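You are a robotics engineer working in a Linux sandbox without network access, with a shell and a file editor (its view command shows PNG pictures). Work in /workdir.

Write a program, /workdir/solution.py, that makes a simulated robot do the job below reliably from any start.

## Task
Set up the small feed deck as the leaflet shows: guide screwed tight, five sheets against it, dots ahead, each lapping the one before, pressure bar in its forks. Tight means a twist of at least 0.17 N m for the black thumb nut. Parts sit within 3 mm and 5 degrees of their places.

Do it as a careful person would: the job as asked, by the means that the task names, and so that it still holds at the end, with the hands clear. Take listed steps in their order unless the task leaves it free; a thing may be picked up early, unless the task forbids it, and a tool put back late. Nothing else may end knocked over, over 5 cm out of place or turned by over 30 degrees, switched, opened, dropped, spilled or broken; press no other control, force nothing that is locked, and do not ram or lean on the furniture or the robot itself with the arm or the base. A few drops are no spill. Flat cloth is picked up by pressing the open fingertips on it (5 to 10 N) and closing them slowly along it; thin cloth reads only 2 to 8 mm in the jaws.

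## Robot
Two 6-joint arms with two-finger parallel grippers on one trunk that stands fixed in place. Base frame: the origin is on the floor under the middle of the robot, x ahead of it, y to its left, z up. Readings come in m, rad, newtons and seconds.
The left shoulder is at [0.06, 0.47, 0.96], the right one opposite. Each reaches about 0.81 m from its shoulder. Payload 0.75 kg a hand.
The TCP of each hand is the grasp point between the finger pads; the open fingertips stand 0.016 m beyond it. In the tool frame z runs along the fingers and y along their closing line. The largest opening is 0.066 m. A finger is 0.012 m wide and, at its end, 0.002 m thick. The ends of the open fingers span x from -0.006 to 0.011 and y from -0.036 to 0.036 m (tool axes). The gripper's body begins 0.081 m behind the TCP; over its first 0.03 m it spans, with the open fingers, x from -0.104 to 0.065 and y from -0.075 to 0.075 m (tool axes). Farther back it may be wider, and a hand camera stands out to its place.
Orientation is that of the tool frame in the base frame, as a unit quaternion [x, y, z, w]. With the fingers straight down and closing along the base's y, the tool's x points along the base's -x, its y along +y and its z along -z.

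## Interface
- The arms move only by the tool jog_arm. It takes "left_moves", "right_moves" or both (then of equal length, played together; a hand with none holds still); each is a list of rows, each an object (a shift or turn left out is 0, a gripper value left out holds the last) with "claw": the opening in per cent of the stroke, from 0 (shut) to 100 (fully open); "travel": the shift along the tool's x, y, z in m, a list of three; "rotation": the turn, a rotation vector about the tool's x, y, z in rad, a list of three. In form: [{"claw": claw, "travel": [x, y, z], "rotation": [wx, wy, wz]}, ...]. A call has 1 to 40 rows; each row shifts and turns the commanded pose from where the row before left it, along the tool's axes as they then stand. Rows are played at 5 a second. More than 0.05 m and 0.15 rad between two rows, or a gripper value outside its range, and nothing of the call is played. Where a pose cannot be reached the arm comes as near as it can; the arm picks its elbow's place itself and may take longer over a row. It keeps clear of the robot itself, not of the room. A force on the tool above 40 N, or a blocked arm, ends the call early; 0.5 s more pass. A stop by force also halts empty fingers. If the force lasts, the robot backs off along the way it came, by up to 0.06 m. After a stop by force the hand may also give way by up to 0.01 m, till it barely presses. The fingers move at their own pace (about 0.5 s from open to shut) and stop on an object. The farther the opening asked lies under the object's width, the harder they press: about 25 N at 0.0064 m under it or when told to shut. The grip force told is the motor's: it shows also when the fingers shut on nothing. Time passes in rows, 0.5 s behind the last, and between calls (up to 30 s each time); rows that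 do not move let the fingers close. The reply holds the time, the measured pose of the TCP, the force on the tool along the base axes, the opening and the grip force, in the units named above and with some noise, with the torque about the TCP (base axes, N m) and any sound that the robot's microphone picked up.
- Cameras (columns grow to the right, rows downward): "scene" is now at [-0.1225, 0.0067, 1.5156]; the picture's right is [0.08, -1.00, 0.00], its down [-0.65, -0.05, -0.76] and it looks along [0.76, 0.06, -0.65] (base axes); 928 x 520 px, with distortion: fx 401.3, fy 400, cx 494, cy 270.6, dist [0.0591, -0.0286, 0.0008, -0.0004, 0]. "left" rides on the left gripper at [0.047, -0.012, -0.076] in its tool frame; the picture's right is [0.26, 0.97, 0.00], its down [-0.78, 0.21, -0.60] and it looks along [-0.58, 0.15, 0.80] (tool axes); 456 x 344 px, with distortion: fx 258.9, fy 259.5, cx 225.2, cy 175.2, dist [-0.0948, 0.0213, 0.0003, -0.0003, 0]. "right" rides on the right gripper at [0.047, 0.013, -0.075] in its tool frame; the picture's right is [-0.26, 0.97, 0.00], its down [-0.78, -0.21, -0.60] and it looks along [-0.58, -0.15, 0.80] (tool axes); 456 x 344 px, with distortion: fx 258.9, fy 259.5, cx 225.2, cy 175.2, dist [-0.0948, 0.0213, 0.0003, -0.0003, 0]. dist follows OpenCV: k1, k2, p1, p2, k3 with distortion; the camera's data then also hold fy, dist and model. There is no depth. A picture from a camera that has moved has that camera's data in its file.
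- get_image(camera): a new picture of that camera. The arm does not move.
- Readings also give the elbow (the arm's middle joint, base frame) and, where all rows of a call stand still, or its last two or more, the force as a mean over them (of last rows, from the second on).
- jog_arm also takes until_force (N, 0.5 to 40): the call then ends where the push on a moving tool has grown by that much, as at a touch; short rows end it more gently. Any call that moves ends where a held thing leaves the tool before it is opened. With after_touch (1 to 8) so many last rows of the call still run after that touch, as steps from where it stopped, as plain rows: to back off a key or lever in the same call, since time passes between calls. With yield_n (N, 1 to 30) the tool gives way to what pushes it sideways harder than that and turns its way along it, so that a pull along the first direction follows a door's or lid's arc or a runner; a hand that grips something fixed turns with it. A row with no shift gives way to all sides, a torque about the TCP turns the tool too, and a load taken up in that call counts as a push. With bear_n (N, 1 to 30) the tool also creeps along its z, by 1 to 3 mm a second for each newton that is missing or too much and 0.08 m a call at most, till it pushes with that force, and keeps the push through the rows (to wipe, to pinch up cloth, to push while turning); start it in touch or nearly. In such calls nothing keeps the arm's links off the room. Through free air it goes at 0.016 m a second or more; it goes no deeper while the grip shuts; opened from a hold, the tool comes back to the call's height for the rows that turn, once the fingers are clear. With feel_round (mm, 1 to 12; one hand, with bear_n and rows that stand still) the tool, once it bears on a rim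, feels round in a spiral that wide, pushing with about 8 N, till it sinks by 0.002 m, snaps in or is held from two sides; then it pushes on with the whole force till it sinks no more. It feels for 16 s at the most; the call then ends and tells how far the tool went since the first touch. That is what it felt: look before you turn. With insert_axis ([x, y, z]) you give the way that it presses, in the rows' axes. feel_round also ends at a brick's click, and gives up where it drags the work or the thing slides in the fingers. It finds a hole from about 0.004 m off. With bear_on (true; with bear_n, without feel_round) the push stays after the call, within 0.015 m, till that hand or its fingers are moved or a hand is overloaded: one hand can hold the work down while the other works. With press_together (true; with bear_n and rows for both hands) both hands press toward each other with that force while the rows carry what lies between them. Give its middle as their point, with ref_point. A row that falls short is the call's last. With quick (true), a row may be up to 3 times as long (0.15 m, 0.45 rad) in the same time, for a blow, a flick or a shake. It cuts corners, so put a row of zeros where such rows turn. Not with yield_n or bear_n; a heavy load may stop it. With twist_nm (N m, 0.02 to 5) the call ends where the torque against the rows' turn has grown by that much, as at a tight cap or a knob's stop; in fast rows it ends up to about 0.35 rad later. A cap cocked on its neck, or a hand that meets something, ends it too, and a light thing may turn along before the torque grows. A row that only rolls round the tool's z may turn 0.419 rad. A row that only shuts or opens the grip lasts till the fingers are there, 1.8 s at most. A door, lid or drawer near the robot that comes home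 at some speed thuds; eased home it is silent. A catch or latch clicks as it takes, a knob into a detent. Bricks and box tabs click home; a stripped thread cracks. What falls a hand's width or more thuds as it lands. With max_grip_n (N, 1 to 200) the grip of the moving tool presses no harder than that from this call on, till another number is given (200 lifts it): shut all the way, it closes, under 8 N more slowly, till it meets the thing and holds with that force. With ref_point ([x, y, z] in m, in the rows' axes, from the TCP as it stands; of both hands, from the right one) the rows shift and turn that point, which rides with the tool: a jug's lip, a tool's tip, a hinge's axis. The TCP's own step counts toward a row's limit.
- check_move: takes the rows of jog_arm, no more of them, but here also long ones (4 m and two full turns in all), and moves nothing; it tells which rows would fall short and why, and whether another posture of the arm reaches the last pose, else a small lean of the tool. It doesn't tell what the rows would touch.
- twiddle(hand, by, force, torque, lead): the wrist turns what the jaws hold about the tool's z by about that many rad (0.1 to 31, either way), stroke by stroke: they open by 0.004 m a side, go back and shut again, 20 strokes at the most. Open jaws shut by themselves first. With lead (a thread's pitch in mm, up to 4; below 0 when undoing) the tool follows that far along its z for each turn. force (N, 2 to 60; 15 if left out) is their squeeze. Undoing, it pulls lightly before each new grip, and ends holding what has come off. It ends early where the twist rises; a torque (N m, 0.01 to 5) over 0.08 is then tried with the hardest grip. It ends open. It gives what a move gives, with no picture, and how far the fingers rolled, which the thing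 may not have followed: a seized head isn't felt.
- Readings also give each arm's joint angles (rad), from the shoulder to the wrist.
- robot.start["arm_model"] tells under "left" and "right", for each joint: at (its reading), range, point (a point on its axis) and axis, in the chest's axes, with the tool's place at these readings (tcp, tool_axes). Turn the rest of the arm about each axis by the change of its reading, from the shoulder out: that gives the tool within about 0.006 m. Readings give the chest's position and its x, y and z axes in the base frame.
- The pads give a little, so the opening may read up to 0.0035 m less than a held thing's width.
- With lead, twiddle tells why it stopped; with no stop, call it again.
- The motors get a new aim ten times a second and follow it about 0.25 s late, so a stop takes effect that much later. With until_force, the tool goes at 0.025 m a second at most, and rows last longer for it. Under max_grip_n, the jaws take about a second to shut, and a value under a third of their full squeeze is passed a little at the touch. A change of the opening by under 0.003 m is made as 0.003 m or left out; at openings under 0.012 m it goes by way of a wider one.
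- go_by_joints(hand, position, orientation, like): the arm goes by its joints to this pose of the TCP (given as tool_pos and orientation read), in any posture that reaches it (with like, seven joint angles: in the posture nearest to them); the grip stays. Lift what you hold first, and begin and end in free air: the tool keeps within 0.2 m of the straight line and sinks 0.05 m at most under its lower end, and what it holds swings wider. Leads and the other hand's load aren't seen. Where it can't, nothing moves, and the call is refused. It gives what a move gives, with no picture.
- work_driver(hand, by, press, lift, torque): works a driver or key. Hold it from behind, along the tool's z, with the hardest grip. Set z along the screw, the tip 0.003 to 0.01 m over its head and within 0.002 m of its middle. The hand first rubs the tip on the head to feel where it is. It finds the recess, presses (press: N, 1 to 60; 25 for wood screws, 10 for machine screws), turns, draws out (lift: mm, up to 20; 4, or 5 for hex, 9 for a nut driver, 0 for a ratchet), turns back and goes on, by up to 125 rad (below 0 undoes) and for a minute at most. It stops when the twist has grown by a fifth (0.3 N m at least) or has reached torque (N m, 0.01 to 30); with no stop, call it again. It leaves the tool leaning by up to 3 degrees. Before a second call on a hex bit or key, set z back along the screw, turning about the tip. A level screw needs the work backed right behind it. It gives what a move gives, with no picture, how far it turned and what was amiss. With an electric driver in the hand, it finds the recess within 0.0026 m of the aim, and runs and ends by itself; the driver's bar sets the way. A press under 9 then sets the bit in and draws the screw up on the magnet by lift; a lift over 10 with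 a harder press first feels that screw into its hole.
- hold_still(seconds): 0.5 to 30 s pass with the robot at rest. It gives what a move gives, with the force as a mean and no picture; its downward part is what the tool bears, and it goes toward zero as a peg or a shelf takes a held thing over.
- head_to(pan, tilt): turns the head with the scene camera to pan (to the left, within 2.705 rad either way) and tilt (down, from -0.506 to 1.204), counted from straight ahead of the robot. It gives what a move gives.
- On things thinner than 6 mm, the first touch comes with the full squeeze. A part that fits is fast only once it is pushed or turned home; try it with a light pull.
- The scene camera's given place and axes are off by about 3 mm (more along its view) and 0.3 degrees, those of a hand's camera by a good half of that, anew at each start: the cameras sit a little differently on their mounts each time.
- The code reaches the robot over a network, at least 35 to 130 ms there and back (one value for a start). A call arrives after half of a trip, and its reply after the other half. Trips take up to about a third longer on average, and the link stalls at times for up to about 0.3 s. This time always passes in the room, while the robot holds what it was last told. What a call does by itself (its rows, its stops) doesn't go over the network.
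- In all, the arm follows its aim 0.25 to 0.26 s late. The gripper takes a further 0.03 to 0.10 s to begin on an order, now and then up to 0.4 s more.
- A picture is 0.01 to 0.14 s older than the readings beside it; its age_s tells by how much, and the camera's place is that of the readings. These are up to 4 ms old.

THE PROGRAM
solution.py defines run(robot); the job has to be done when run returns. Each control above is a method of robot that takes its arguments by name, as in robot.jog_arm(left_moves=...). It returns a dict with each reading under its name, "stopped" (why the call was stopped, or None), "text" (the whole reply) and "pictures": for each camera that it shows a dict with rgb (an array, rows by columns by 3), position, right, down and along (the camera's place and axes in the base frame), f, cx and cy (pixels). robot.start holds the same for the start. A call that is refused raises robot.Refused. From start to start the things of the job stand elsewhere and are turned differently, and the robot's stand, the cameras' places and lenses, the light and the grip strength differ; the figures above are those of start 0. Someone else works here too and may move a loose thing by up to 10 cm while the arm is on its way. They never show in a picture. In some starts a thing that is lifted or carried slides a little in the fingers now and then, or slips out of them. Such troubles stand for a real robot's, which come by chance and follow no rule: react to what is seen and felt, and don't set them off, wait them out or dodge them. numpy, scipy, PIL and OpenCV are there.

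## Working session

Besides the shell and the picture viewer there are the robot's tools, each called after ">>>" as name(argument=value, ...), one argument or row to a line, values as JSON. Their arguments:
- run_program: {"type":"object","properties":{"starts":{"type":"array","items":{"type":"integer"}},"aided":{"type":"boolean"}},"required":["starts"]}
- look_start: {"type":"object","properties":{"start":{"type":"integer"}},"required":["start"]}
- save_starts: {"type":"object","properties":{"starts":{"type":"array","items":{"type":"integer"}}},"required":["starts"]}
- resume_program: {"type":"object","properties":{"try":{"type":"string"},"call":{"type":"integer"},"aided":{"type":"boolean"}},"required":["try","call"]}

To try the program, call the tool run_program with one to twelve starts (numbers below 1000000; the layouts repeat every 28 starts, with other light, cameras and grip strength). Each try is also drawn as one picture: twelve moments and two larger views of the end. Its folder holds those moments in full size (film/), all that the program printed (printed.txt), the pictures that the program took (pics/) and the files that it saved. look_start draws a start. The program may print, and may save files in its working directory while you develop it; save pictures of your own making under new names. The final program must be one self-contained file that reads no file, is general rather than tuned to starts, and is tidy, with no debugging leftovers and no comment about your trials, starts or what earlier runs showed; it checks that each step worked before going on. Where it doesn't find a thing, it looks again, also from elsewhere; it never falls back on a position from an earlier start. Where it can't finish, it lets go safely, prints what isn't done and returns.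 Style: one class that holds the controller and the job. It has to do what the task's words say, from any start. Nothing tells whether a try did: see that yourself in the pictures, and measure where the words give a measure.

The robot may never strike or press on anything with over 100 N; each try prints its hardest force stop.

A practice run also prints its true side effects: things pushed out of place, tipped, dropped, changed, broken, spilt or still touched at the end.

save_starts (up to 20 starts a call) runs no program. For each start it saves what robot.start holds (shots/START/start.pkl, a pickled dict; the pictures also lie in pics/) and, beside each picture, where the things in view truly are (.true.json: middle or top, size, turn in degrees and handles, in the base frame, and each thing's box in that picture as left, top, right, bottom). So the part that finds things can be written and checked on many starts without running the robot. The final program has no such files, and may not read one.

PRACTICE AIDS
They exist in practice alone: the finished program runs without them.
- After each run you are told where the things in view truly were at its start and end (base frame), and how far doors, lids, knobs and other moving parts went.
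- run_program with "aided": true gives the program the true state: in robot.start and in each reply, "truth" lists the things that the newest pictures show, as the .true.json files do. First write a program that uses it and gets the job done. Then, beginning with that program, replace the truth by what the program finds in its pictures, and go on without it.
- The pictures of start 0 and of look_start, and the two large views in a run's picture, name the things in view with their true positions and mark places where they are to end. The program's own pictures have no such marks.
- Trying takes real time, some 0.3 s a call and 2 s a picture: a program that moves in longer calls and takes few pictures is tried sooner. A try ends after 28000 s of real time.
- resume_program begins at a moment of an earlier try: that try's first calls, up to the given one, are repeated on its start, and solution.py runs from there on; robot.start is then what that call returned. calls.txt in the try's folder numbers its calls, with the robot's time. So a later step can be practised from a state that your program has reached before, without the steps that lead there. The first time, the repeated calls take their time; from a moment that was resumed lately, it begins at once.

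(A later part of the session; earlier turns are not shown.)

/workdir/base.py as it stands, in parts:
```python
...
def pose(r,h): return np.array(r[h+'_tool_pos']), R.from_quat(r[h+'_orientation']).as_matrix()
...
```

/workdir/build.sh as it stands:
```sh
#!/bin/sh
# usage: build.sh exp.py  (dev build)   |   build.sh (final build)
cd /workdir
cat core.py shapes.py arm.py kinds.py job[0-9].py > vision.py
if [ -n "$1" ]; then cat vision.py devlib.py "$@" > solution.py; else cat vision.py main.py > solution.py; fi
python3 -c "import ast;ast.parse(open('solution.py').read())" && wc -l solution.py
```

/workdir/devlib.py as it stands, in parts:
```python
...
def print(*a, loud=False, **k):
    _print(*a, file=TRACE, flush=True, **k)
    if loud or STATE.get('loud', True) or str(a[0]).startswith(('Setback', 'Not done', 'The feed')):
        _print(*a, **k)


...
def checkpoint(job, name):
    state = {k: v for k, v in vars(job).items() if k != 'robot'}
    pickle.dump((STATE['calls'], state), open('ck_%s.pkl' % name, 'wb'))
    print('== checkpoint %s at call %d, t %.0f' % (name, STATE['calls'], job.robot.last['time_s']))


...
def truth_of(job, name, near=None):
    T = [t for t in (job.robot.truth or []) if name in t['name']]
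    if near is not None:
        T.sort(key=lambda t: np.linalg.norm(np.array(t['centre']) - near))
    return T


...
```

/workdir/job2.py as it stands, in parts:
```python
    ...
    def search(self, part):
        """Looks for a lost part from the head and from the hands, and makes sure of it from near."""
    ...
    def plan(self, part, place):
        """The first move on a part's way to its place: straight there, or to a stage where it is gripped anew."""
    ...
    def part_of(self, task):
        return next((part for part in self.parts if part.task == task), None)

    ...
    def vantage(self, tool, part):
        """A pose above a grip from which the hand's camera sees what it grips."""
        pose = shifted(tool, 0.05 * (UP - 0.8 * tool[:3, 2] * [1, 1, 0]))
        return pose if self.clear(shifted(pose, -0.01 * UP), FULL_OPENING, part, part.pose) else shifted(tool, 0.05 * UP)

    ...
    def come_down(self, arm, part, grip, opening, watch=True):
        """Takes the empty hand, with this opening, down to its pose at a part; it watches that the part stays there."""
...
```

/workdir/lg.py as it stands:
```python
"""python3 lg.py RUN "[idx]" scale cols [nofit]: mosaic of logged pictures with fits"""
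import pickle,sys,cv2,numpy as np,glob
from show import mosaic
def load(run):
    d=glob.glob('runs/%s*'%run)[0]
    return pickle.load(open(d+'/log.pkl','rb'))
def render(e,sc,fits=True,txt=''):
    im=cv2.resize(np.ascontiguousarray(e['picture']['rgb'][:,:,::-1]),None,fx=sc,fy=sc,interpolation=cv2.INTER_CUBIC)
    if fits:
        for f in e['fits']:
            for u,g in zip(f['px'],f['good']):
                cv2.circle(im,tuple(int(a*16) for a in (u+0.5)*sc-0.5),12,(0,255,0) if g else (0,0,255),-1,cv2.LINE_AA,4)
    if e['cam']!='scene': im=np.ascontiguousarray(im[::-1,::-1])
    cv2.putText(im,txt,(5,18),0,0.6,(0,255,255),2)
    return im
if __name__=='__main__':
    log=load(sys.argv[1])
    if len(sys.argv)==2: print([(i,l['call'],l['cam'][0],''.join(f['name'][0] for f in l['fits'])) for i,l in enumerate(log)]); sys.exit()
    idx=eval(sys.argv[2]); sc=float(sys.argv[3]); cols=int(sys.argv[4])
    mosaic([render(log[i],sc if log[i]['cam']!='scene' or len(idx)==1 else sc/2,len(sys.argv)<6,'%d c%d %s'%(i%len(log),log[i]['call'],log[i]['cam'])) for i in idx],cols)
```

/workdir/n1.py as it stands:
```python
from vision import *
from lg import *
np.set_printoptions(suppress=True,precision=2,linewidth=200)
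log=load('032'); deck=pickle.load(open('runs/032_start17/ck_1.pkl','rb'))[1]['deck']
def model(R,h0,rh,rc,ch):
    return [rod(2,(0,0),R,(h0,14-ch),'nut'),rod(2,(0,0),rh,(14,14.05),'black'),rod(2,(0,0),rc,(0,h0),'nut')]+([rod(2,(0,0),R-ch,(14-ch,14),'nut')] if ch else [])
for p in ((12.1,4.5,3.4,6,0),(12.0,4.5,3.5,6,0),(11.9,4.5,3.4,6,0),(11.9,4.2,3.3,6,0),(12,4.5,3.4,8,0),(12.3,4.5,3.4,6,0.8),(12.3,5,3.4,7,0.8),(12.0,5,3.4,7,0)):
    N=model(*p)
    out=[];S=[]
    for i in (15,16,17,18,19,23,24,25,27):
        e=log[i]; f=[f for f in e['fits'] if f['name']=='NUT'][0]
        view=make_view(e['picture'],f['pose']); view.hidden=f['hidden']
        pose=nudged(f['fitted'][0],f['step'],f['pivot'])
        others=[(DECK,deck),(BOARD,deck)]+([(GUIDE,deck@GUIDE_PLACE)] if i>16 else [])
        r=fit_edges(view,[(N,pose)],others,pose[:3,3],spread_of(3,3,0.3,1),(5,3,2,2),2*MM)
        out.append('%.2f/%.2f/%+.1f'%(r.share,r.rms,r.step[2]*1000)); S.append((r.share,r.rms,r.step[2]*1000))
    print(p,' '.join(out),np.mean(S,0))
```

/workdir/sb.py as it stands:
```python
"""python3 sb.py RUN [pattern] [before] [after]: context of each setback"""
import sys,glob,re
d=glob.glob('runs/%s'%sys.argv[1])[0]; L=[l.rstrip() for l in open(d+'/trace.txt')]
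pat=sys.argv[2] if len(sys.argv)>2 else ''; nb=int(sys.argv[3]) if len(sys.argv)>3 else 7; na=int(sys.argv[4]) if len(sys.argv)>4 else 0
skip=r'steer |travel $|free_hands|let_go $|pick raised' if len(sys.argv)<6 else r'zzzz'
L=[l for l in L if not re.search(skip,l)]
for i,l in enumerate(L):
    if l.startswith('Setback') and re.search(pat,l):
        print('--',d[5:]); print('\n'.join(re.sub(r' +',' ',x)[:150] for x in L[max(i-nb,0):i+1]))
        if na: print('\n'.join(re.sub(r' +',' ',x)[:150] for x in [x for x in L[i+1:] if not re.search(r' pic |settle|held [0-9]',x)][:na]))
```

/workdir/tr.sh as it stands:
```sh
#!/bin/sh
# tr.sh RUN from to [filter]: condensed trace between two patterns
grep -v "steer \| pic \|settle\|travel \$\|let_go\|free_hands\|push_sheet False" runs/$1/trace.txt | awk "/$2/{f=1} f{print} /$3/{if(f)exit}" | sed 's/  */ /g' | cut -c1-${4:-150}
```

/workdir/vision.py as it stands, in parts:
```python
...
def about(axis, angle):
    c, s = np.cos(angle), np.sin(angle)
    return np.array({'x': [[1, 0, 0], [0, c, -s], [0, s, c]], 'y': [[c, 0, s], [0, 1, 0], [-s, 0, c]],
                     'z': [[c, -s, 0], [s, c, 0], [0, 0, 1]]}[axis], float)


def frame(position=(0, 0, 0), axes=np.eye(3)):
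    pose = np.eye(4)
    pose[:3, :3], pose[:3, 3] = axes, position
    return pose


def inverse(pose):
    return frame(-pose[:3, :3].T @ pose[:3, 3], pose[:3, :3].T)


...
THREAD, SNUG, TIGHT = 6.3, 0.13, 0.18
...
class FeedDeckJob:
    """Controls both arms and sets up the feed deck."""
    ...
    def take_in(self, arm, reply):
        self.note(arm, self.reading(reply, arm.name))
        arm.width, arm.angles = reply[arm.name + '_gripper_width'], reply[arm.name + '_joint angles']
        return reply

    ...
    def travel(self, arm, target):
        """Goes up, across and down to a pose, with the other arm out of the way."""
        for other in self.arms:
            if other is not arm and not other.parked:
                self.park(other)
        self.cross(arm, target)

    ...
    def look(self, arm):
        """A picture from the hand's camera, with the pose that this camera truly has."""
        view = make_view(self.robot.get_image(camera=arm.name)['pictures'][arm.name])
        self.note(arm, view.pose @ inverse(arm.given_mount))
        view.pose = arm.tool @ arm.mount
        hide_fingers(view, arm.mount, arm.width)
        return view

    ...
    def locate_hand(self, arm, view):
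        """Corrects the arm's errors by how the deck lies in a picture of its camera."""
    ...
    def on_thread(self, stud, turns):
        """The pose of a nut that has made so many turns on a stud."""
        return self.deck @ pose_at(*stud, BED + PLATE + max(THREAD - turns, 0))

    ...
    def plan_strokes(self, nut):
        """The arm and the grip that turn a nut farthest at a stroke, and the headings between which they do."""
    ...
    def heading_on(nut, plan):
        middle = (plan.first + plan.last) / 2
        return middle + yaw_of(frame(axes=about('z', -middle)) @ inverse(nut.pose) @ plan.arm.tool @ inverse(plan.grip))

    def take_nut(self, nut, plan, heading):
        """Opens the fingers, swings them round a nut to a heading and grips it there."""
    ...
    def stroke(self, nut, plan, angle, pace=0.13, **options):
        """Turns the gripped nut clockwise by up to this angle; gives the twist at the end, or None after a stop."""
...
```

```bash
cd /workdir && cat > e21.py <<'EOF'


def stroke_log(self, nut, plan, angle, pace=0.13, **options):
    r = _stroke(self, nut, plan, angle, pace, **options)
    if nut.turns > 5.5:
        l = self.robot.last
        T = np.array(l[plan.arm.name + '_wrist_torque'])
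        print('%s %.2f yaw %s Tz %.2f Troll %.2f w %.1f grip %.0f miss %s' % ('snug ' if options else 'plain', nut.turns, [t['yaw'] for t in truth_of(self, 'nut', nut.pose[:3, 3])[:1]], T[2], -T @ plan.arm.tool[:3, 2], 1000 * plan.arm.width, l[plan.arm.name + '_gripper_force'], (1000 * ((plan.arm.tool @ inverse(plan.grip))[:3, 3] - nut.pose[:3, 3])).round(1)), 'stop' if r is None else '', loud=True)
    return r


_stroke = FeedDeckJob.stroke
FeedDeckJob.stroke = stroke_log
RESUME = ('/workdir/runs/047_start104/ck_3.pkl', 3)
UPTO = 4
TIGHT = 0.3
ATTEMPTS = 1
EOF
./build.sh full.py e21.py
```

```text
2058 solution.py
```

>>> resume_program(
  try="runs/047_start104",
  call=98,
  aided=true,
)

```text
start 104: the program ran to its end; ended at 639 s after 253 calls; force stops 0; side effects: none; picture: runs/048_start104/film.png
truly, at the start (base frame, m): small feed deck middle [0.441, -0.044, 0.774], turned -91.0 degrees; aluminium guide middle [0.433, -0.239, 0.746], turned -91.0 degrees; small tag sheet middle [0.379, 0.147, 0.746], turned 1.0 degrees; small tag sheet middle [0.38, 0.231, 0.746], turned -2.0 degrees; small tag sheet middle [0.382, 0.315, 0.746], turned 0.0 degrees; small tag sheet middle [0.56, 0.202, 0.746], turned -3.0 degrees; small tag sheet middle [0.561, 0.286, 0.746], turned 0.0 degrees; pressure bar middle [0.46, -0.393, 0.758], turned -1.0 degrees; black thumb nut middle [0.272, -0.354, 0.743], turned 98.0 degrees; black thumb nut middle [0.59, -0.274, 0.743], turned 54.0 degrees; feed deck board middle [0.546, -0.046, 0.742], turned -91.0 degrees; feed deck leaflet middle [0.722, -0.048, 0.869], turned -91.0 degrees
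truly, at the end (base frame, m): small feed deck middle [0.441, -0.044, 0.774], turned -91.0 degrees; aluminium guide middle [0.444, 0.035, 0.782], turned -90.0 degrees; small tag sheet middle [0.379, 0.147, 0.746], turned 1.0 degrees; small tag sheet middle [0.381, 0.231, 0.746], turned -2.0 degrees; small tag sheet middle [0.382, 0.315, 0.746], turned 0.0 degrees; small tag sheet middle [0.56, 0.202, 0.746], turned -3.0 degrees; small tag sheet middle [0.561, 0.286, 0.746], turned 0.0 degrees; pressure bar middle [0.46, -0.393, 0.758], turned -1.0 degrees; black thumb nut middle [0.272, -0.354, 0.743], turned 98.0 degrees; black thumb nut middle [0.49, 0.045, 0.782], turned 87.0 degrees; folded red t-shirt middle [0.431, -0.575, 0.761], turned -89.0 degrees; folded red t-shirt middle [0.43, -0.583, 0.74], turned -91.0 degrees
6 grip 27 miss [ 2.8  0.3 -0.4] 
snug  6.69 yaw [90.0] Tz -0.29 Troll -0.27 w 23.6 grip 27 miss [-1.5  0.8 -1.6] stop
plain 6.77 yaw [90.0] Tz 0.18 Troll 0.16 w 23.6 grip 27 miss [ 0.1  0.8 -0.5] 
snug  6.79 yaw [90.0] Tz -0.29 Troll -0.27 w 23.6 grip 26 miss [0.3 1.1 0.4] stop
plain 6.86 yaw [89.0] Tz 0.20 Troll 0.21 w 23.6 grip 27 miss [ 0.6  0.6 -1.4] 
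snug  6.88 yaw [89.0] Tz -0.23 Troll -0.21 w 23.6 grip 27 miss [-0.8  0.7  0.2] stop
plain 6.96 yaw [89.0] Tz 0.22 Troll 0.20 w 23.6 grip 27 miss [ 0.1  0.9 -1.7] 
snug  6.98 yaw [89.0] Tz -0.29 Troll -0.26 w 23.6 grip 27 miss [-0.8  0.8 -0.4] stop
plain 7.05 yaw [89.0] Tz 0.22 Troll 0.22 w 23.6 grip 27 miss [ 0.2  0.7 -1.4] 
snug  7.07 yaw [89.0] Tz -0.29 Troll -0.26 w 23.6 grip 27 miss [-0.1  1.1 -1. ] stop
plain 7.15 yaw [89.0] Tz 0.06 Troll 0.08 w 23.6 grip 27 miss [-0.2  0.7  0.2] 
snug  7.17 yaw [89.0] Tz -0.31 Troll -0.29 w 23.6 grip 27 miss [-1.3  0.7 -1.7] stop
plain 7.24 yaw [89.0] Tz 0.20 Troll 0.17 w 23.6 grip 27 miss [0.6 0.6 0.2] 
snug  7.26 yaw [89.0] Tz -0.25 Troll -0.23 w 23.6 grip 27 miss [0.5 1.2 0.7] stop
plain 7.34 yaw [88.0] Tz 0.18 Troll 0.14 w 23.6 grip 27 miss [ 1.1  0.5 -1.1] 
snug  7.36 yaw [88.0] Tz -0.23 Troll -0.20 w 23.6 grip 27 miss [ 0.1  0.9 -0.5] stop
plain 7.44 yaw [88.0] Tz 0.21 Troll 0.18 w 23.6 grip 28 miss [ 0.2  0.7 -1. ] 
snug  7.46 yaw [88.0] Tz -0.31 Troll -0.28 w 23.6 grip 27 miss [-1.1  0.7 -1.4] stop
plain 7.54 yaw [88.0] Tz 0.19 Troll 0.16 w 23.6 grip 27 miss [-0.2  0.8 -0.4] 
snug  7.55 yaw [88.0] Tz -0.24 Troll -0.20 w 23.6 grip 27 miss [-0.1  1.1 -0.9] stop
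plain 7.63 yaw [88.0] Tz 0.18 Troll 0.15 w 23.6 grip 27 miss [ 1.9  0.3 -0.2] 
snug  7.66 yaw [88.0] Tz -0.26 Troll -0.23 w 23.6 grip 27 miss [0.8 1.4 1.2] stop
plain 7.74 yaw [87.0] Tz 0.23 Troll 0.20 w 23.6 grip 27 miss [ 1.   0.3 -1.2] 
snug  7.76 yaw [87.0] Tz -0.21 Troll -0.19 w 23.6 grip 27 miss [0.9 1.1 0.5] stop
plain 7.84 yaw [87.0] Tz 0.24 Troll 0.22 w 23.6 grip 27 miss [ 1.3  0.2 -0.3] 
snug  7.86 yaw [87.0] Tz -0.26 Troll -0.24 w 23.6 grip 27 miss [-0.6  0.8  0. ] stop
plain 7.94 yaw [87.0] Tz 0.17 Troll 0.15 w 23.6 grip 27 miss [ 0.8  0.7 -0.1] 
snug  7.96 yaw [87.0] Tz -0.23 Troll -0.20 w 23.6 grip 27 miss [ 1.5  1.2 -3. ] stop
plain 8.04 yaw [87.0] Tz 0.16 Troll 0.16 w 23.6 grip 27 miss [0.8 0.6 1.2] 
Setback: the nut does not come tight.
done [] 
g. n. n[125,0,0] b[-83,-349,-44] s[-165,220,-32] s[-120,220,-34] s[-75,220,-34] s[-30,220,-34] s[15,220,-34]
calls 351 pictures 2 cpu 4 t 638
```

```bash
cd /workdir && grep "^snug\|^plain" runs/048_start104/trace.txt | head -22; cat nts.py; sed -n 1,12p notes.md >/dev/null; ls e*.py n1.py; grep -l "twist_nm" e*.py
```

```text
snug  5.52 yaw [-100.0] Tz 0.13 Troll 0.09 w 23.6 grip 27 miss [-0.1 -0.1 -0.2] 
snug  5.89 yaw [126.0] Tz 0.07 Troll 0.09 w 23.9 grip 27 miss [ 0.4  0.6 -1. ] 
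snug  5.96 yaw [99.0] Tz -0.21 Troll -0.18 w 23.4 grip 27 miss [0.3 1.  0.4] stop
plain 6.04 yaw [92.0] Tz 0.18 Troll 0.15 w 23.8 grip 27 miss [0.6 0.4 0.3] 
snug  6.05 yaw [91.0] Tz -0.28 Troll -0.26 w 23.6 grip 27 miss [ 0.6  1.5 -0.7] stop
plain 6.13 yaw [91.0] Tz 0.22 Troll 0.18 w 23.6 grip 27 miss [ 0.6  0.8 -0.7] 
snug  6.14 yaw [91.0] Tz -0.20 Troll -0.16 w 23.6 grip 27 miss [-0.4  0.9  0.9] stop
plain 6.22 yaw [91.0] Tz 0.20 Troll 0.18 w 23.6 grip 27 miss [ 1.3  0.5 -0.8] 
snug  6.23 yaw [91.0] Tz -0.26 Troll -0.24 w 23.6 grip 27 miss [-0.6  1.1 -0.1] stop
plain 6.31 yaw [91.0] Tz 0.15 Troll 0.14 w 23.6 grip 27 miss [0.4 0.7 1.2] 
snug  6.32 yaw [91.0] Tz -0.25 Troll -0.23 w 23.6 grip 27 miss [-0.   1.1  1. ] stop
plain 6.40 yaw [90.0] Tz 0.17 Troll 0.15 w 23.6 grip 27 miss [-0.3  0.9 -0.8] 
snug  6.41 yaw [90.0] Tz -0.27 Troll -0.23 w 23.6 grip 27 miss [-0.6  1.1 -1.5] stop
plain 6.49 yaw [90.0] Tz 0.18 Troll 0.14 w 23.6 grip 26 miss [ 1.6  0.3 -0.8] 
snug  6.51 yaw [90.0] Tz -0.21 Troll -0.19 w 23.6 grip 27 miss [-0.2  1.   0.4] stop
plain 6.58 yaw [90.0] Tz 0.23 Troll 0.19 w 23.6 grip 27 miss [ 0.5  0.5 -2.3] 
snug  6.60 yaw [90.0] Tz -0.28 Troll -0.24 w 23.6 grip 27 miss [-0.4  0.8 -1. ] stop
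plain 6.68 yaw [90.0] Tz 0.17 Troll 0.13 w 23.6 grip 27 miss [ 2.8  0.3 -0.4] 
snug  6.69 yaw [90.0] Tz -0.29 Troll -0.27 w 23.6 grip 27 miss [-1.5  0.8 -1.6] stop
plain 6.77 yaw [90.0] Tz 0.18 Troll 0.16 w 23.6 grip 27 miss [ 0.1  0.8 -0.5] 
snug  6.79 yaw [90.0] Tz -0.29 Troll -0.27 w 23.6 grip 26 miss [0.3 1.1 0.4] stop
plain 6.86 yaw [89.0] Tz 0.20 Troll 0.21 w 23.6 grip 27 miss [ 0.6  0.6 -1.4] 
"""nut statistics: python3 nt.py PREFIX..."""
import sys,glob,re,pickle,numpy as np
for d in [d for p in sys.argv[1:] for d in sorted(glob.glob('runs/%s*'%p))]:
    t=open(d+'/trace.txt').read(); log=pickle.load(open(d+'/log.pkl','rb'))
    g={h:[e['last'][h+'_gripper_force'] for e in log if e['cam']==h and 0.02<e['last'][h+'_gripper_width']<0.0245 or e['cam']==h and e['last'][h+'_gripper_width']<0.008] for h in ('left','right')}
    out=d[5:]+' grip '+' '.join('%s%.0f'%(h[0],np.max(v)) for h,v in g.items() if v)
    for blk in t.split('#### step')[1:]:
        if 'tight' not in blk.split('\n')[0]: continue
        p=re.search(r'plan_strokes (\w)\w+ pitch (\d+)',blk); S=re.findall(r'stroke turns ([\d.]+) (\S+) ',blk); Y=[float(y) for y in re.findall(r'stroke turns [\d.]+ \S+ \[(\S+)\]',blk)]; Y=['']*len(S) if len(Y)!=len(S) else ['(%d)'%((y-Y[-1]+180)%360-180) for y in Y]
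        idle=[float(b) for a,b in S if b!='None' and float(a)<5.3]
        if p and idle: out+=' | %s%s idle %.2f~%.2f @%s:'%(p.group(1),p.group(2),np.median(idle),np.std(idle),next((a for a,b in S if b=='None'),'-'))+' '.join(('s' if b=='None' else b)+y for (a,b),y in zip(S,Y) if float(a)>=5.3 and (b=='None' or float(b)>0.14))
    print(out)
e1.py
e10.py
e11.py
e12.py
e13.py
e14.py
e15.py
e16.py
e17.py
e18.py
e19.py
e2.py
e20.py
e21.py
e3.py
e4.py
e5.py
e6.py
e7.py
e8.py
e9.py
ed.py
n1.py
e13.py
e16.py
```

```bash
cd /workdir && cat > e22.py <<'EOF'


def info(self, nut, plan):
    l = self.robot.last
    T = np.array(l[plan.arm.name + '_wrist_torque'])
    return '%.0f:%s/%.2f' % (np.degrees(self.heading_on(nut, plan)), int(truth_of(self, 'nut', nut.pose[:3, 3])[0]['yaw']), -T @ plan.arm.tool[:3, 2])


def screw_nut(self, stud):
    seat = self.on_thread(stud, THREAD)
    nut = self.part_of(stud)
    nut.pose = seat
    plan = self.plan_strokes(nut)
    nut.pose = self.on_thread(stud, min(nut.turns, THREAD - 1))
    arm, grip = plan.arm, frame(axes=about('z', plan.first)) @ plan.grip
    self.travel(arm, self.vantage(nut.pose @ grip, nut))
    self.locate_hand(arm, self.look(arm))
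    self.come_down(arm, nut, grip, nut.kind.release, watch=False)
    while nut.turns < 5.8:
        nut.pose = self.on_thread(stud, min(nut.turns, THREAD - 1))
        self.take_nut(nut, plan, plan.first)
        self.stroke(nut, plan, min(2 * np.pi, (5.88 - nut.turns) * 2 * np.pi))
    checkpoint(self, 'x')
    for heading, n in ((plan.first, 22), (plan.first - 0.7, 9), (plan.first - 1.5, 9)):
        self.take_nut(nut, plan, heading)
        out = [info(self, nut, plan)]
        for _ in range(n):
            self.stroke(nut, plan, 0.05, 0.05)
            out.append(info(self, nut, plan))
        self.take_in(arm, self.robot.hold_still(seconds=2))
        out.append('held ' + info(self, nut, plan))
        print(*out, 'w %.1f' % (1000 * arm.width), loud=True)


FeedDeckJob.screw_nut = screw_nut
RESUME = ('/workdir/runs/047_start104/ck_3.pkl', 3)
UPTO = 4
ATTEMPTS = 1
verdict = lambda job: None
EOF
./build.sh full.py e22.py
```

```text
2080 solution.py
```

>>> resume_program(
  try="runs/047_start104",
  call=98,
  aided=true,
)

```text
start 104: the program ran to its end; ended at 416 s after 113 calls; force stops 0; side effects: none; picture: runs/049_start104/film.png
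truly, at the start (base frame, m): small feed deck middle [0.441, -0.044, 0.774], turned -91.0 degrees; aluminium guide middle [0.433, -0.239, 0.746], turned -91.0 degrees; small tag sheet middle [0.379, 0.147, 0.746], turned 1.0 degrees; small tag sheet middle [0.38, 0.231, 0.746], turned -2.0 degrees; small tag sheet middle [0.382, 0.315, 0.746], turned 0.0 degrees; small tag sheet middle [0.56, 0.202, 0.746], turned -3.0 degrees; small tag sheet middle [0.561, 0.286, 0.746], turned 0.0 degrees; pressure bar middle [0.46, -0.393, 0.758], turned -1.0 degrees; black thumb nut middle [0.272, -0.354, 0.743], turned 98.0 degrees; black thumb nut middle [0.59, -0.274, 0.743], turned 54.0 degrees; feed deck board middle [0.546, -0.046, 0.742], turned -91.0 degrees; feed deck leaflet middle [0.722, -0.048, 0.869], turned -91.0 degrees
truly, at the end (base frame, m): small feed deck middle [0.441, -0.044, 0.774], turned -91.0 degrees; aluminium guide middle [0.444, 0.035, 0.782], turned -90.0 degrees; small tag sheet middle [0.379, 0.147, 0.746], turned 1.0 degrees; small tag sheet middle [0.381, 0.231, 0.746], turned -2.0 degrees; small tag sheet middle [0.382, 0.315, 0.746], turned 0.0 degrees; small tag sheet middle [0.56, 0.202, 0.746], turned -3.0 degrees; small tag sheet middle [0.561, 0.286, 0.746], turned 0.0 degrees; pressure bar middle [0.46, -0.393, 0.758], turned -1.0 degrees; black thumb nut middle [0.272, -0.354, 0.743], turned 98.0 degrees; black thumb nut middle [0.49, 0.045, 0.782], turned 90.0 degrees; folded red t-shirt middle [0.431, -0.575, 0.761], turned -89.0 degrees; folded red t-shirt middle [0.43, -0.583, 0.74], turned -91.0 degrees
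21:127/-0.09 19:124/0.06 16:121/0.02 13:118/0.10 10:115/0.04 8:113/0.12 5:110/0.16 3:108/0.12 -0:105/0.11 -3:103/0.19 -5:101/0.22 -8:98/0.25 -10:96/0.31 -12:95/0.33 -14:94/0.38 -16:92/0.38 -19:92/0.34 -21:92/0.29 -23:92/0.31 -26:92/0.26 -28:92/0.22 -31:92/0.16 -34:92/0.09 held -34:92/0.03 w 23.8
-19:92/0.10 -21:92/0.33 -24:92/0.29 -27:91/0.25 -29:91/0.20 -32:91/0.24 -35:91/0.15 -38:91/0.05 -41:91/0.22 -43:91/0.27 held -43:91/0.19 w 23.4
-65:91/-0.05 -68:91/0.11 -71:91/0.16 -73:91/0.27 -75:91/0.36 -78:91/0.38 -80:91/0.36 -83:90/0.32 -85:90/0.31 -87:90/0.27 held -87:90/0.17 w 23.9
done [3] 
calls 211 pictures 1 cpu 3 t 416
```

```bash
cd /workdir
python3 - <<'EOF'
import glob,re,collections,numpy as np
S=collections.defaultdict(list)
for d in glob.glob('runs/047*')+glob.glob('runs/043*')+glob.glob('runs/044*'):
    L=open(d+'/trace.txt').read().split('\n'); cur=[]
    for l in L:
        m=re.search(r'pic (\d+) (\w+) fit (\w+) share ([\d.]+) n (\d+)',l)
        if m and m[3]!='DECK': cur.append((int(m[5]),float(m[4])))
        elif m: cur=[]
        m=re.search(r'recognise True (\w+) \[(.*?)\]',l)
        if m and cur:
            p=[float(x) for x in m[2].split()]
            S[m[1],'deck' if abs(p[1])<130 else 'board'].append(max(cur)+(d[5:],)); cur=[]
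for k,v in sorted(S.items()): print(k,len(v),np.percentile([a[0] for a in v],[0,5,25,50,75]).round(), [(a,b,c[:3]+c[9:]) for a,b,c in sorted(v)[:7]])
EOF
```

```text
('bar', 'board') 36 [128. 217. 278. 304. 320.] [(128, 0.79, '047110'), (206, 0.9, '047110'), (221, 0.53, '04344'), (230, 0.57, '04443'), (243, 0.56, '04344'), (258, 0.59, '047100'), (259, 0.67, '047109')]
('bar', 'deck') 78 [ 45. 180. 278. 332. 367.] [(45, 0.7, '047100'), (128, 0.59, '047100'), (172, 0.58, '04331'), (172, 0.59, '04331'), (181, 0.62, '047105'), (181, 0.72, '047102'), (191, 0.72, '047102')]
('guide', 'board') 34 [138. 147. 183. 199. 215.] [(138, 0.68, '04437'), (146, 0.81, '047111'), (147, 0.83, '04446'), (167, 0.61, '04443'), (168, 0.95, '04331'), (175, 0.74, '04437'), (176, 0.86, '04434')]
('guide', 'deck') 36 [ 99. 121. 152. 171. 237.] [(99, 0.89, '04351'), (105, 0.9, '047107'), (126, 0.91, '04340'), (145, 0.92, '04437'), (146, 0.92, '047103'), (148, 0.93, '047104'), (148, 0.93, '047106')]
('nut', 'board') 96 [ 34.  61. 107. 119. 130.] [(34, 0.54, '04446'), (35, 0.33, '04446'), (38, 0.57, '04446'), (39, 0.54, '04446'), (40, 0.58, '04446'), (68, 0.69, '047104'), (78, 0.72, '047108')]
('nut', 'deck') 110 [ 64.  79.  94. 112. 124.] [(64, 0.52, '04315'), (72, 0.59, '047106'), (76, 0.79, '047106'), (78, 0.64, '04344'), (78, 0.64, '04472'), (78, 0.64, '047108'), (80, 0.66, '047103')]
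('sheet', 'board') 141 [ 67. 358. 368. 376. 408.] [(67, 0.99, '04472'), (328, 0.66, '047106'), (331, 0.65, '047106'), (346, 0.97, '047101'), (354, 1.0, '04351'), (355, 0.96, '04349'), (357, 0.97, '047101')]
('sheet', 'deck') 397 [ 43. 115. 179. 239. 302.] [(43, 0.3, '04472'), (59, 1.0, '04472'), (61, 0.9, '047106'), (64, 0.65, '04315'), (68, 0.3, '047108'), (68, 0.99, '04472'), (69, 0.45, '04452')]
```

```bash
cd /workdir && ./tr.sh 047_start105 "#### step 11" "checkpoint 12" 140 | head -40; python3 sb.py 047_start109 "no longer" 4 3;  python3 sb.py 047_start107 "does not get" 5 0 x; python3 sb.py 047_start102 "does not" 6 3
```

```text
#### step 11 the pressure bar in its forks
 [440-440] lies_at False bar [ 26.37 -348.53 21.5 0. 0.05 -0.04]
 [440-440] plan right cost 2.8 staged False grip [ 30.3 0. 7.75 -0. -160. -0. ] end [107.3 -0. 66. 31.3 -31.3 -85.99]
 [443-443] recognise True bar [ 24.89 -348.77 21.11 0. 0.34 -0.03]
 [440-453] pick 
 [454-455] check_hold None held [111.39 2.3 94.65 31.88 -30.65 -86.45] w 7.0 F [2.0, 2.0, 0.4]
 [456-458] lower True held [106.78 -0.6 85.4 31.37 -31.12 -86.16] w 7.0 F [3.0, 4.2, -1.0]
 [458-459] check_hold None held [107.81 -1.32 84.2 32.09 -30.6 -85.89] w 7.0 F [3.0, 4.2, -1.0]
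 [459-462] lower True held [108.05 -0.11 80.76 31.94 -31.33 -86.38] w 7.0 F [-3.5, -2.4, 1.4]
 [462-467] lower True held [107.68 -0.28 68.98 31.79 -31.33 -86.3 ] w 7.0 F [3.4, 2.8, 1.7]
 [472-472] recognise True bar [106.1 -1.95 72.14 -1.8 -1.77 -90.75]
 [474-474] recognise True bar [105.67 -1.5 72.41 -1.73 -1.69 -91.36]
 [470-474] lies_at False bar [105.88 -1.73 72.28 -1.76 -1.73 -91.06]
Setback: the bar does not lie at its place.
 [479-479] recognise True bar [106.57 -5.65 71.32 -3.48 -3.29 -93.05]
 [477-479] lies_at False bar [106.57 -5.65 71.32 -3.48 -3.29 -93.05]
 [479-479] plan left cost 1.9 staged False grip [-27.46 0. 7.47 174.65 -0. 43.55] end [107.3 -0. 66. 12.56 -12.56 -89.36]
 [481-481] recognise True bar [103.72 -5.17 71.97 -3.12 -2.97 -92.71]
 [479-492] pick 
 [493-494] check_hold None held [108.17 -0.05 98.92 12.82 -12.45 -88.53] w 7.0 F [3.4, -1.4, -4.0]
 [494-498] lower True held [107.24 -0.08 86.17 12.38 -12.83 -89.1 ] w 7.0 F [-1.7, 1.7, -0.8]
 [498-499] check_hold None held [106.93 0.59 86.09 12.22 -12.59 -89.25] w 7.0 F [-1.7, 1.7, -0.8]
 [499-502] lower True held [107.17 -0.29 80.57 12.45 -12.72 -89.31] w 7.0 F [-6.5, 3.4, -0.2]
 [502-508] lower True held [107.45 -0.03 67.52 12.27 -12.52 -89.04] w 7.0 F [-11.2, 7.6, 0.4]
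 [512-512] recognise True bar [109.24 -0.66 64.54 -0.63 -0.62 -90.89]
 [510-512] lies_at True bar [109.24 -0.66 64.54 -0.63 -0.62 -90.89]
 [514-514] recognise True sheet [100.16 -28.8 41.44 -0.53 -0.05 -89.92]
 [512-514] lies_at True sheet [100.16 -28.8 41.44 -0.53 -0.05 -89.92]
 [516-516] recognise True sheet [ 54.52 -30.07 43.16 2.93 -2.93 -89.74]
 [514-516] lies_at True sheet [ 54.52 -30.07 43.16 2.93 -2.93 -89.74]
 [518-518] recognise True sheet [ 9.52 -30.32 43.23 2.6 -2.81 -89.91]
 [516-518] lies_at True sheet [ 9.52 -30.32 43.23 2.6 -2.81 -89.91]
 [520-520] recognise True sheet [-35.73 -28.83 43.4 2.61 -2.55 -90.06]
 [518-520] lies_at True sheet [-35.73 -28.83 43.4 2.61 -2.55 -90.06]
 [522-522] recognise True sheet [-80.39 -28.25 42.96 3.38 -3.34 -89.94]
 [520-522] lies_at True sheet [-80.39 -28.25 42.96 3.38 -3.34 -89.94]
 [524-524] recognise True bar [109.28 -0.69 64.61 -0.52 -0.51 -90.78]
 [522-524] lies_at True bar [109.28 -0.69 64.61 -0.52 -0.51 -90.78]
== checkpoint 12 at call 524, t 1032
-- 047_start109
 [170-170] recognise True nut [-148.64 -252.28 0.38 -0.03 -0.01 0. ]
 [171-172] settle True [-0.35 -0.51 -0.47 0.14 0.1 0.11]
 pic 28 right fit NUT share 0.65 n 70 step [ 0.6 0.2 0.2 -0. -0. 0. ]
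 pic 29 right fit NUT share 0.35 n 40 step [-0.1 0.2 0.1 -0. 0. -0. ]
Setback: the nut is no longer under the hand.
 [175-177] let_go
 [182-183] travel
 [184-184] recognise True nut [-147.7 -251.62 0.01 -0.13 0.05 0. ]
-- 047_start109
 [186-186] recognise True nut [-148.25 -252.08 0.24 -0.03 -0.03 0. ]
 [187-187] settle True [ 0.8 0.66 -0.17 -0.14 0.09 0.16]
 pic 34 right fit NUT share 0.51 n 55 step [ 0.3 -0.2 0.1 -0. -0. 0. ]
 pic 35 right fit NUT share 0.38 n 42 step [-0.1 0.3 0.3 -0. -0. -0. ]
Setback: the nut is no longer under the hand.
 [190-192] let_go
 [197-198] travel
 [199-199] recognise True nut [-147.58 -251.55 0.02 -0.11 0.04 0. ]
-- 047_start107
 steer 187 want [0,3,9,0,-2,0] miss [-1,-4,25,-3,-20,3] lead [-3,-17,-30,1,3,-13] way [0,1,1,0,-1,0] reach 597
 steer 188 want [0,-5,-7,0,7,0] miss [0,2,7,-2,3,-1] lead [-3,-14,-38,1,14,-13] way [0,-1,-1,0,1,0] reach 597
 steer 189 want [0,-4,-4,0,-6,0] miss [1,4,-21,0,8,-3] lead [-3,-16,-44,1,12,-13] way [0,-1,-1,0,-1,0] reach 597
 [179-189] settle False [ 1.66 -1.87 4.67 -0.16 -0.49 0.35]
 steer 190 want [0,0,0,0,0,0] miss [0,-1,3,0,-4,1] lead [-3,-6,-47,8,17,-11] way [0,0,0,0,0,0] reach 598
Setback: the left hand does not get where it should.
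-- 047_start102
 pic 64 right fit SHEET share 0.92 n 292 step [ 0.1 0.2 -0.3 -0. -0.7 -0.1]
 pic 64 right fit SHEET share 0.92 n 292 step [ 0.1 0.2 -0.3 -0. -0.7 -0.1]
 pic 64 right fit SHEET share 0.03 n 7 step [ 0.6 -0. 0.1 -0. -0.3 0.2]
 pic 64 right fit SHEET share 0.91 n 298 step [-0.1 0.1 0.1 0. -0.1 -0.1]
 [473-473] recognise True sheet [ 52.48 -29.62 42.69 2.71 -2.55 -89.97]
 [469-473] lies_at False sheet [ 52.51 -29.72 42.73 2.78 -2.58 -89.89]
Setback: the sheet does not lie at its place.
 [476-477] travel
 [478-478] recognise True sheet [ 52.36 -29.82 42.73 2.8 -2.62 -89.8 ]
 [478-479] travel
-- 047_start102
 pic 95 left fit SHEET share 0.92 n 270 step [-0.1 0.1 0. 0. 0.1 0.1]
 pic 95 left fit SHEET share 0.92 n 270 step [-0.1 0.1 0. 0. 0.1 0.1]
 [607-608] check_hold None held [-34.98 -31.55 54.47 10.09 -11.22 -89.16] w 53.6 F [-7.5, 8.7, 2.6]
 [608-610] settle True [ 0.07 0.55 0.05 0. -0.21 0.17]
 [608-610] lower True held [-35.28 -31.24 50.92 10.63 -10.6 -89.38] w 53.6 F [-6.9, 9.2, 0.8]
 [610-620] settle False [-3.07 0.13 -1.48 0.06 0.07 -0.45]
Setback: the left hand does not get where it should.
 [622-623] travel
 [623-631] lower True held [118.79 331.3 13.32 -0.35 -0.28 1.09] w 53.6 F [1.7, -0.5, 0.5]
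 [631-633] let_go
```

```bash
cd /workdir; ls; cat build.sh; wc -l core.py shapes.py arm.py kinds.py job1.py job2.py job3.py main.py devlib.py full.py
```

```text
a1.py
a2.py
al.py
arm.py
base.py
build.sh
cm.py
core.py
dbg.py
devlib.py
e1.py
e10.py
e11.py
e12.py
e13.py
e14.py
e15.py
e16.py
e17.py
e18.py
e19.py
e2.py
e20.py
e21.py
e22.py
e3.py
e4.py
e5.py
e6.py
e7.py
e8.py
e9.py
ed.py
fs.py
full.py
g1.py
g2.py
hs.py
job1.py
job2.py
job3.py
kinds.py
lg.py
main.py
n1.py
nts.py
old
p1.py
p2.py
p3.py
p4.py
pics
runs
sb.py
sh.py
shapes.py
shots
show.py
solution.py
start0
sv.py
t1.py
t2.py
t3.py
top.py
tr.sh
truth.py
v
vision.py
zoom.py
#!/bin/sh
# usage: build.sh exp.py  (dev build)   |   build.sh (final build)
cd /workdir
cat core.py shapes.py arm.py kinds.py job[0-9].py > vision.py
if [ -n "$1" ]; then cat vision.py devlib.py "$@" > solution.py; else cat vision.py main.py > solution.py; fi
python3 -c "import ast;ast.parse(open('solution.py').read())" && wc -l solution.py
   446 core.py
    63 shapes.py
   132 arm.py
    80 kinds.py
   377 job1.py
   375 job2.py
   272 job3.py
     4 main.py
   154 devlib.py
   142 full.py
  2045 total
```

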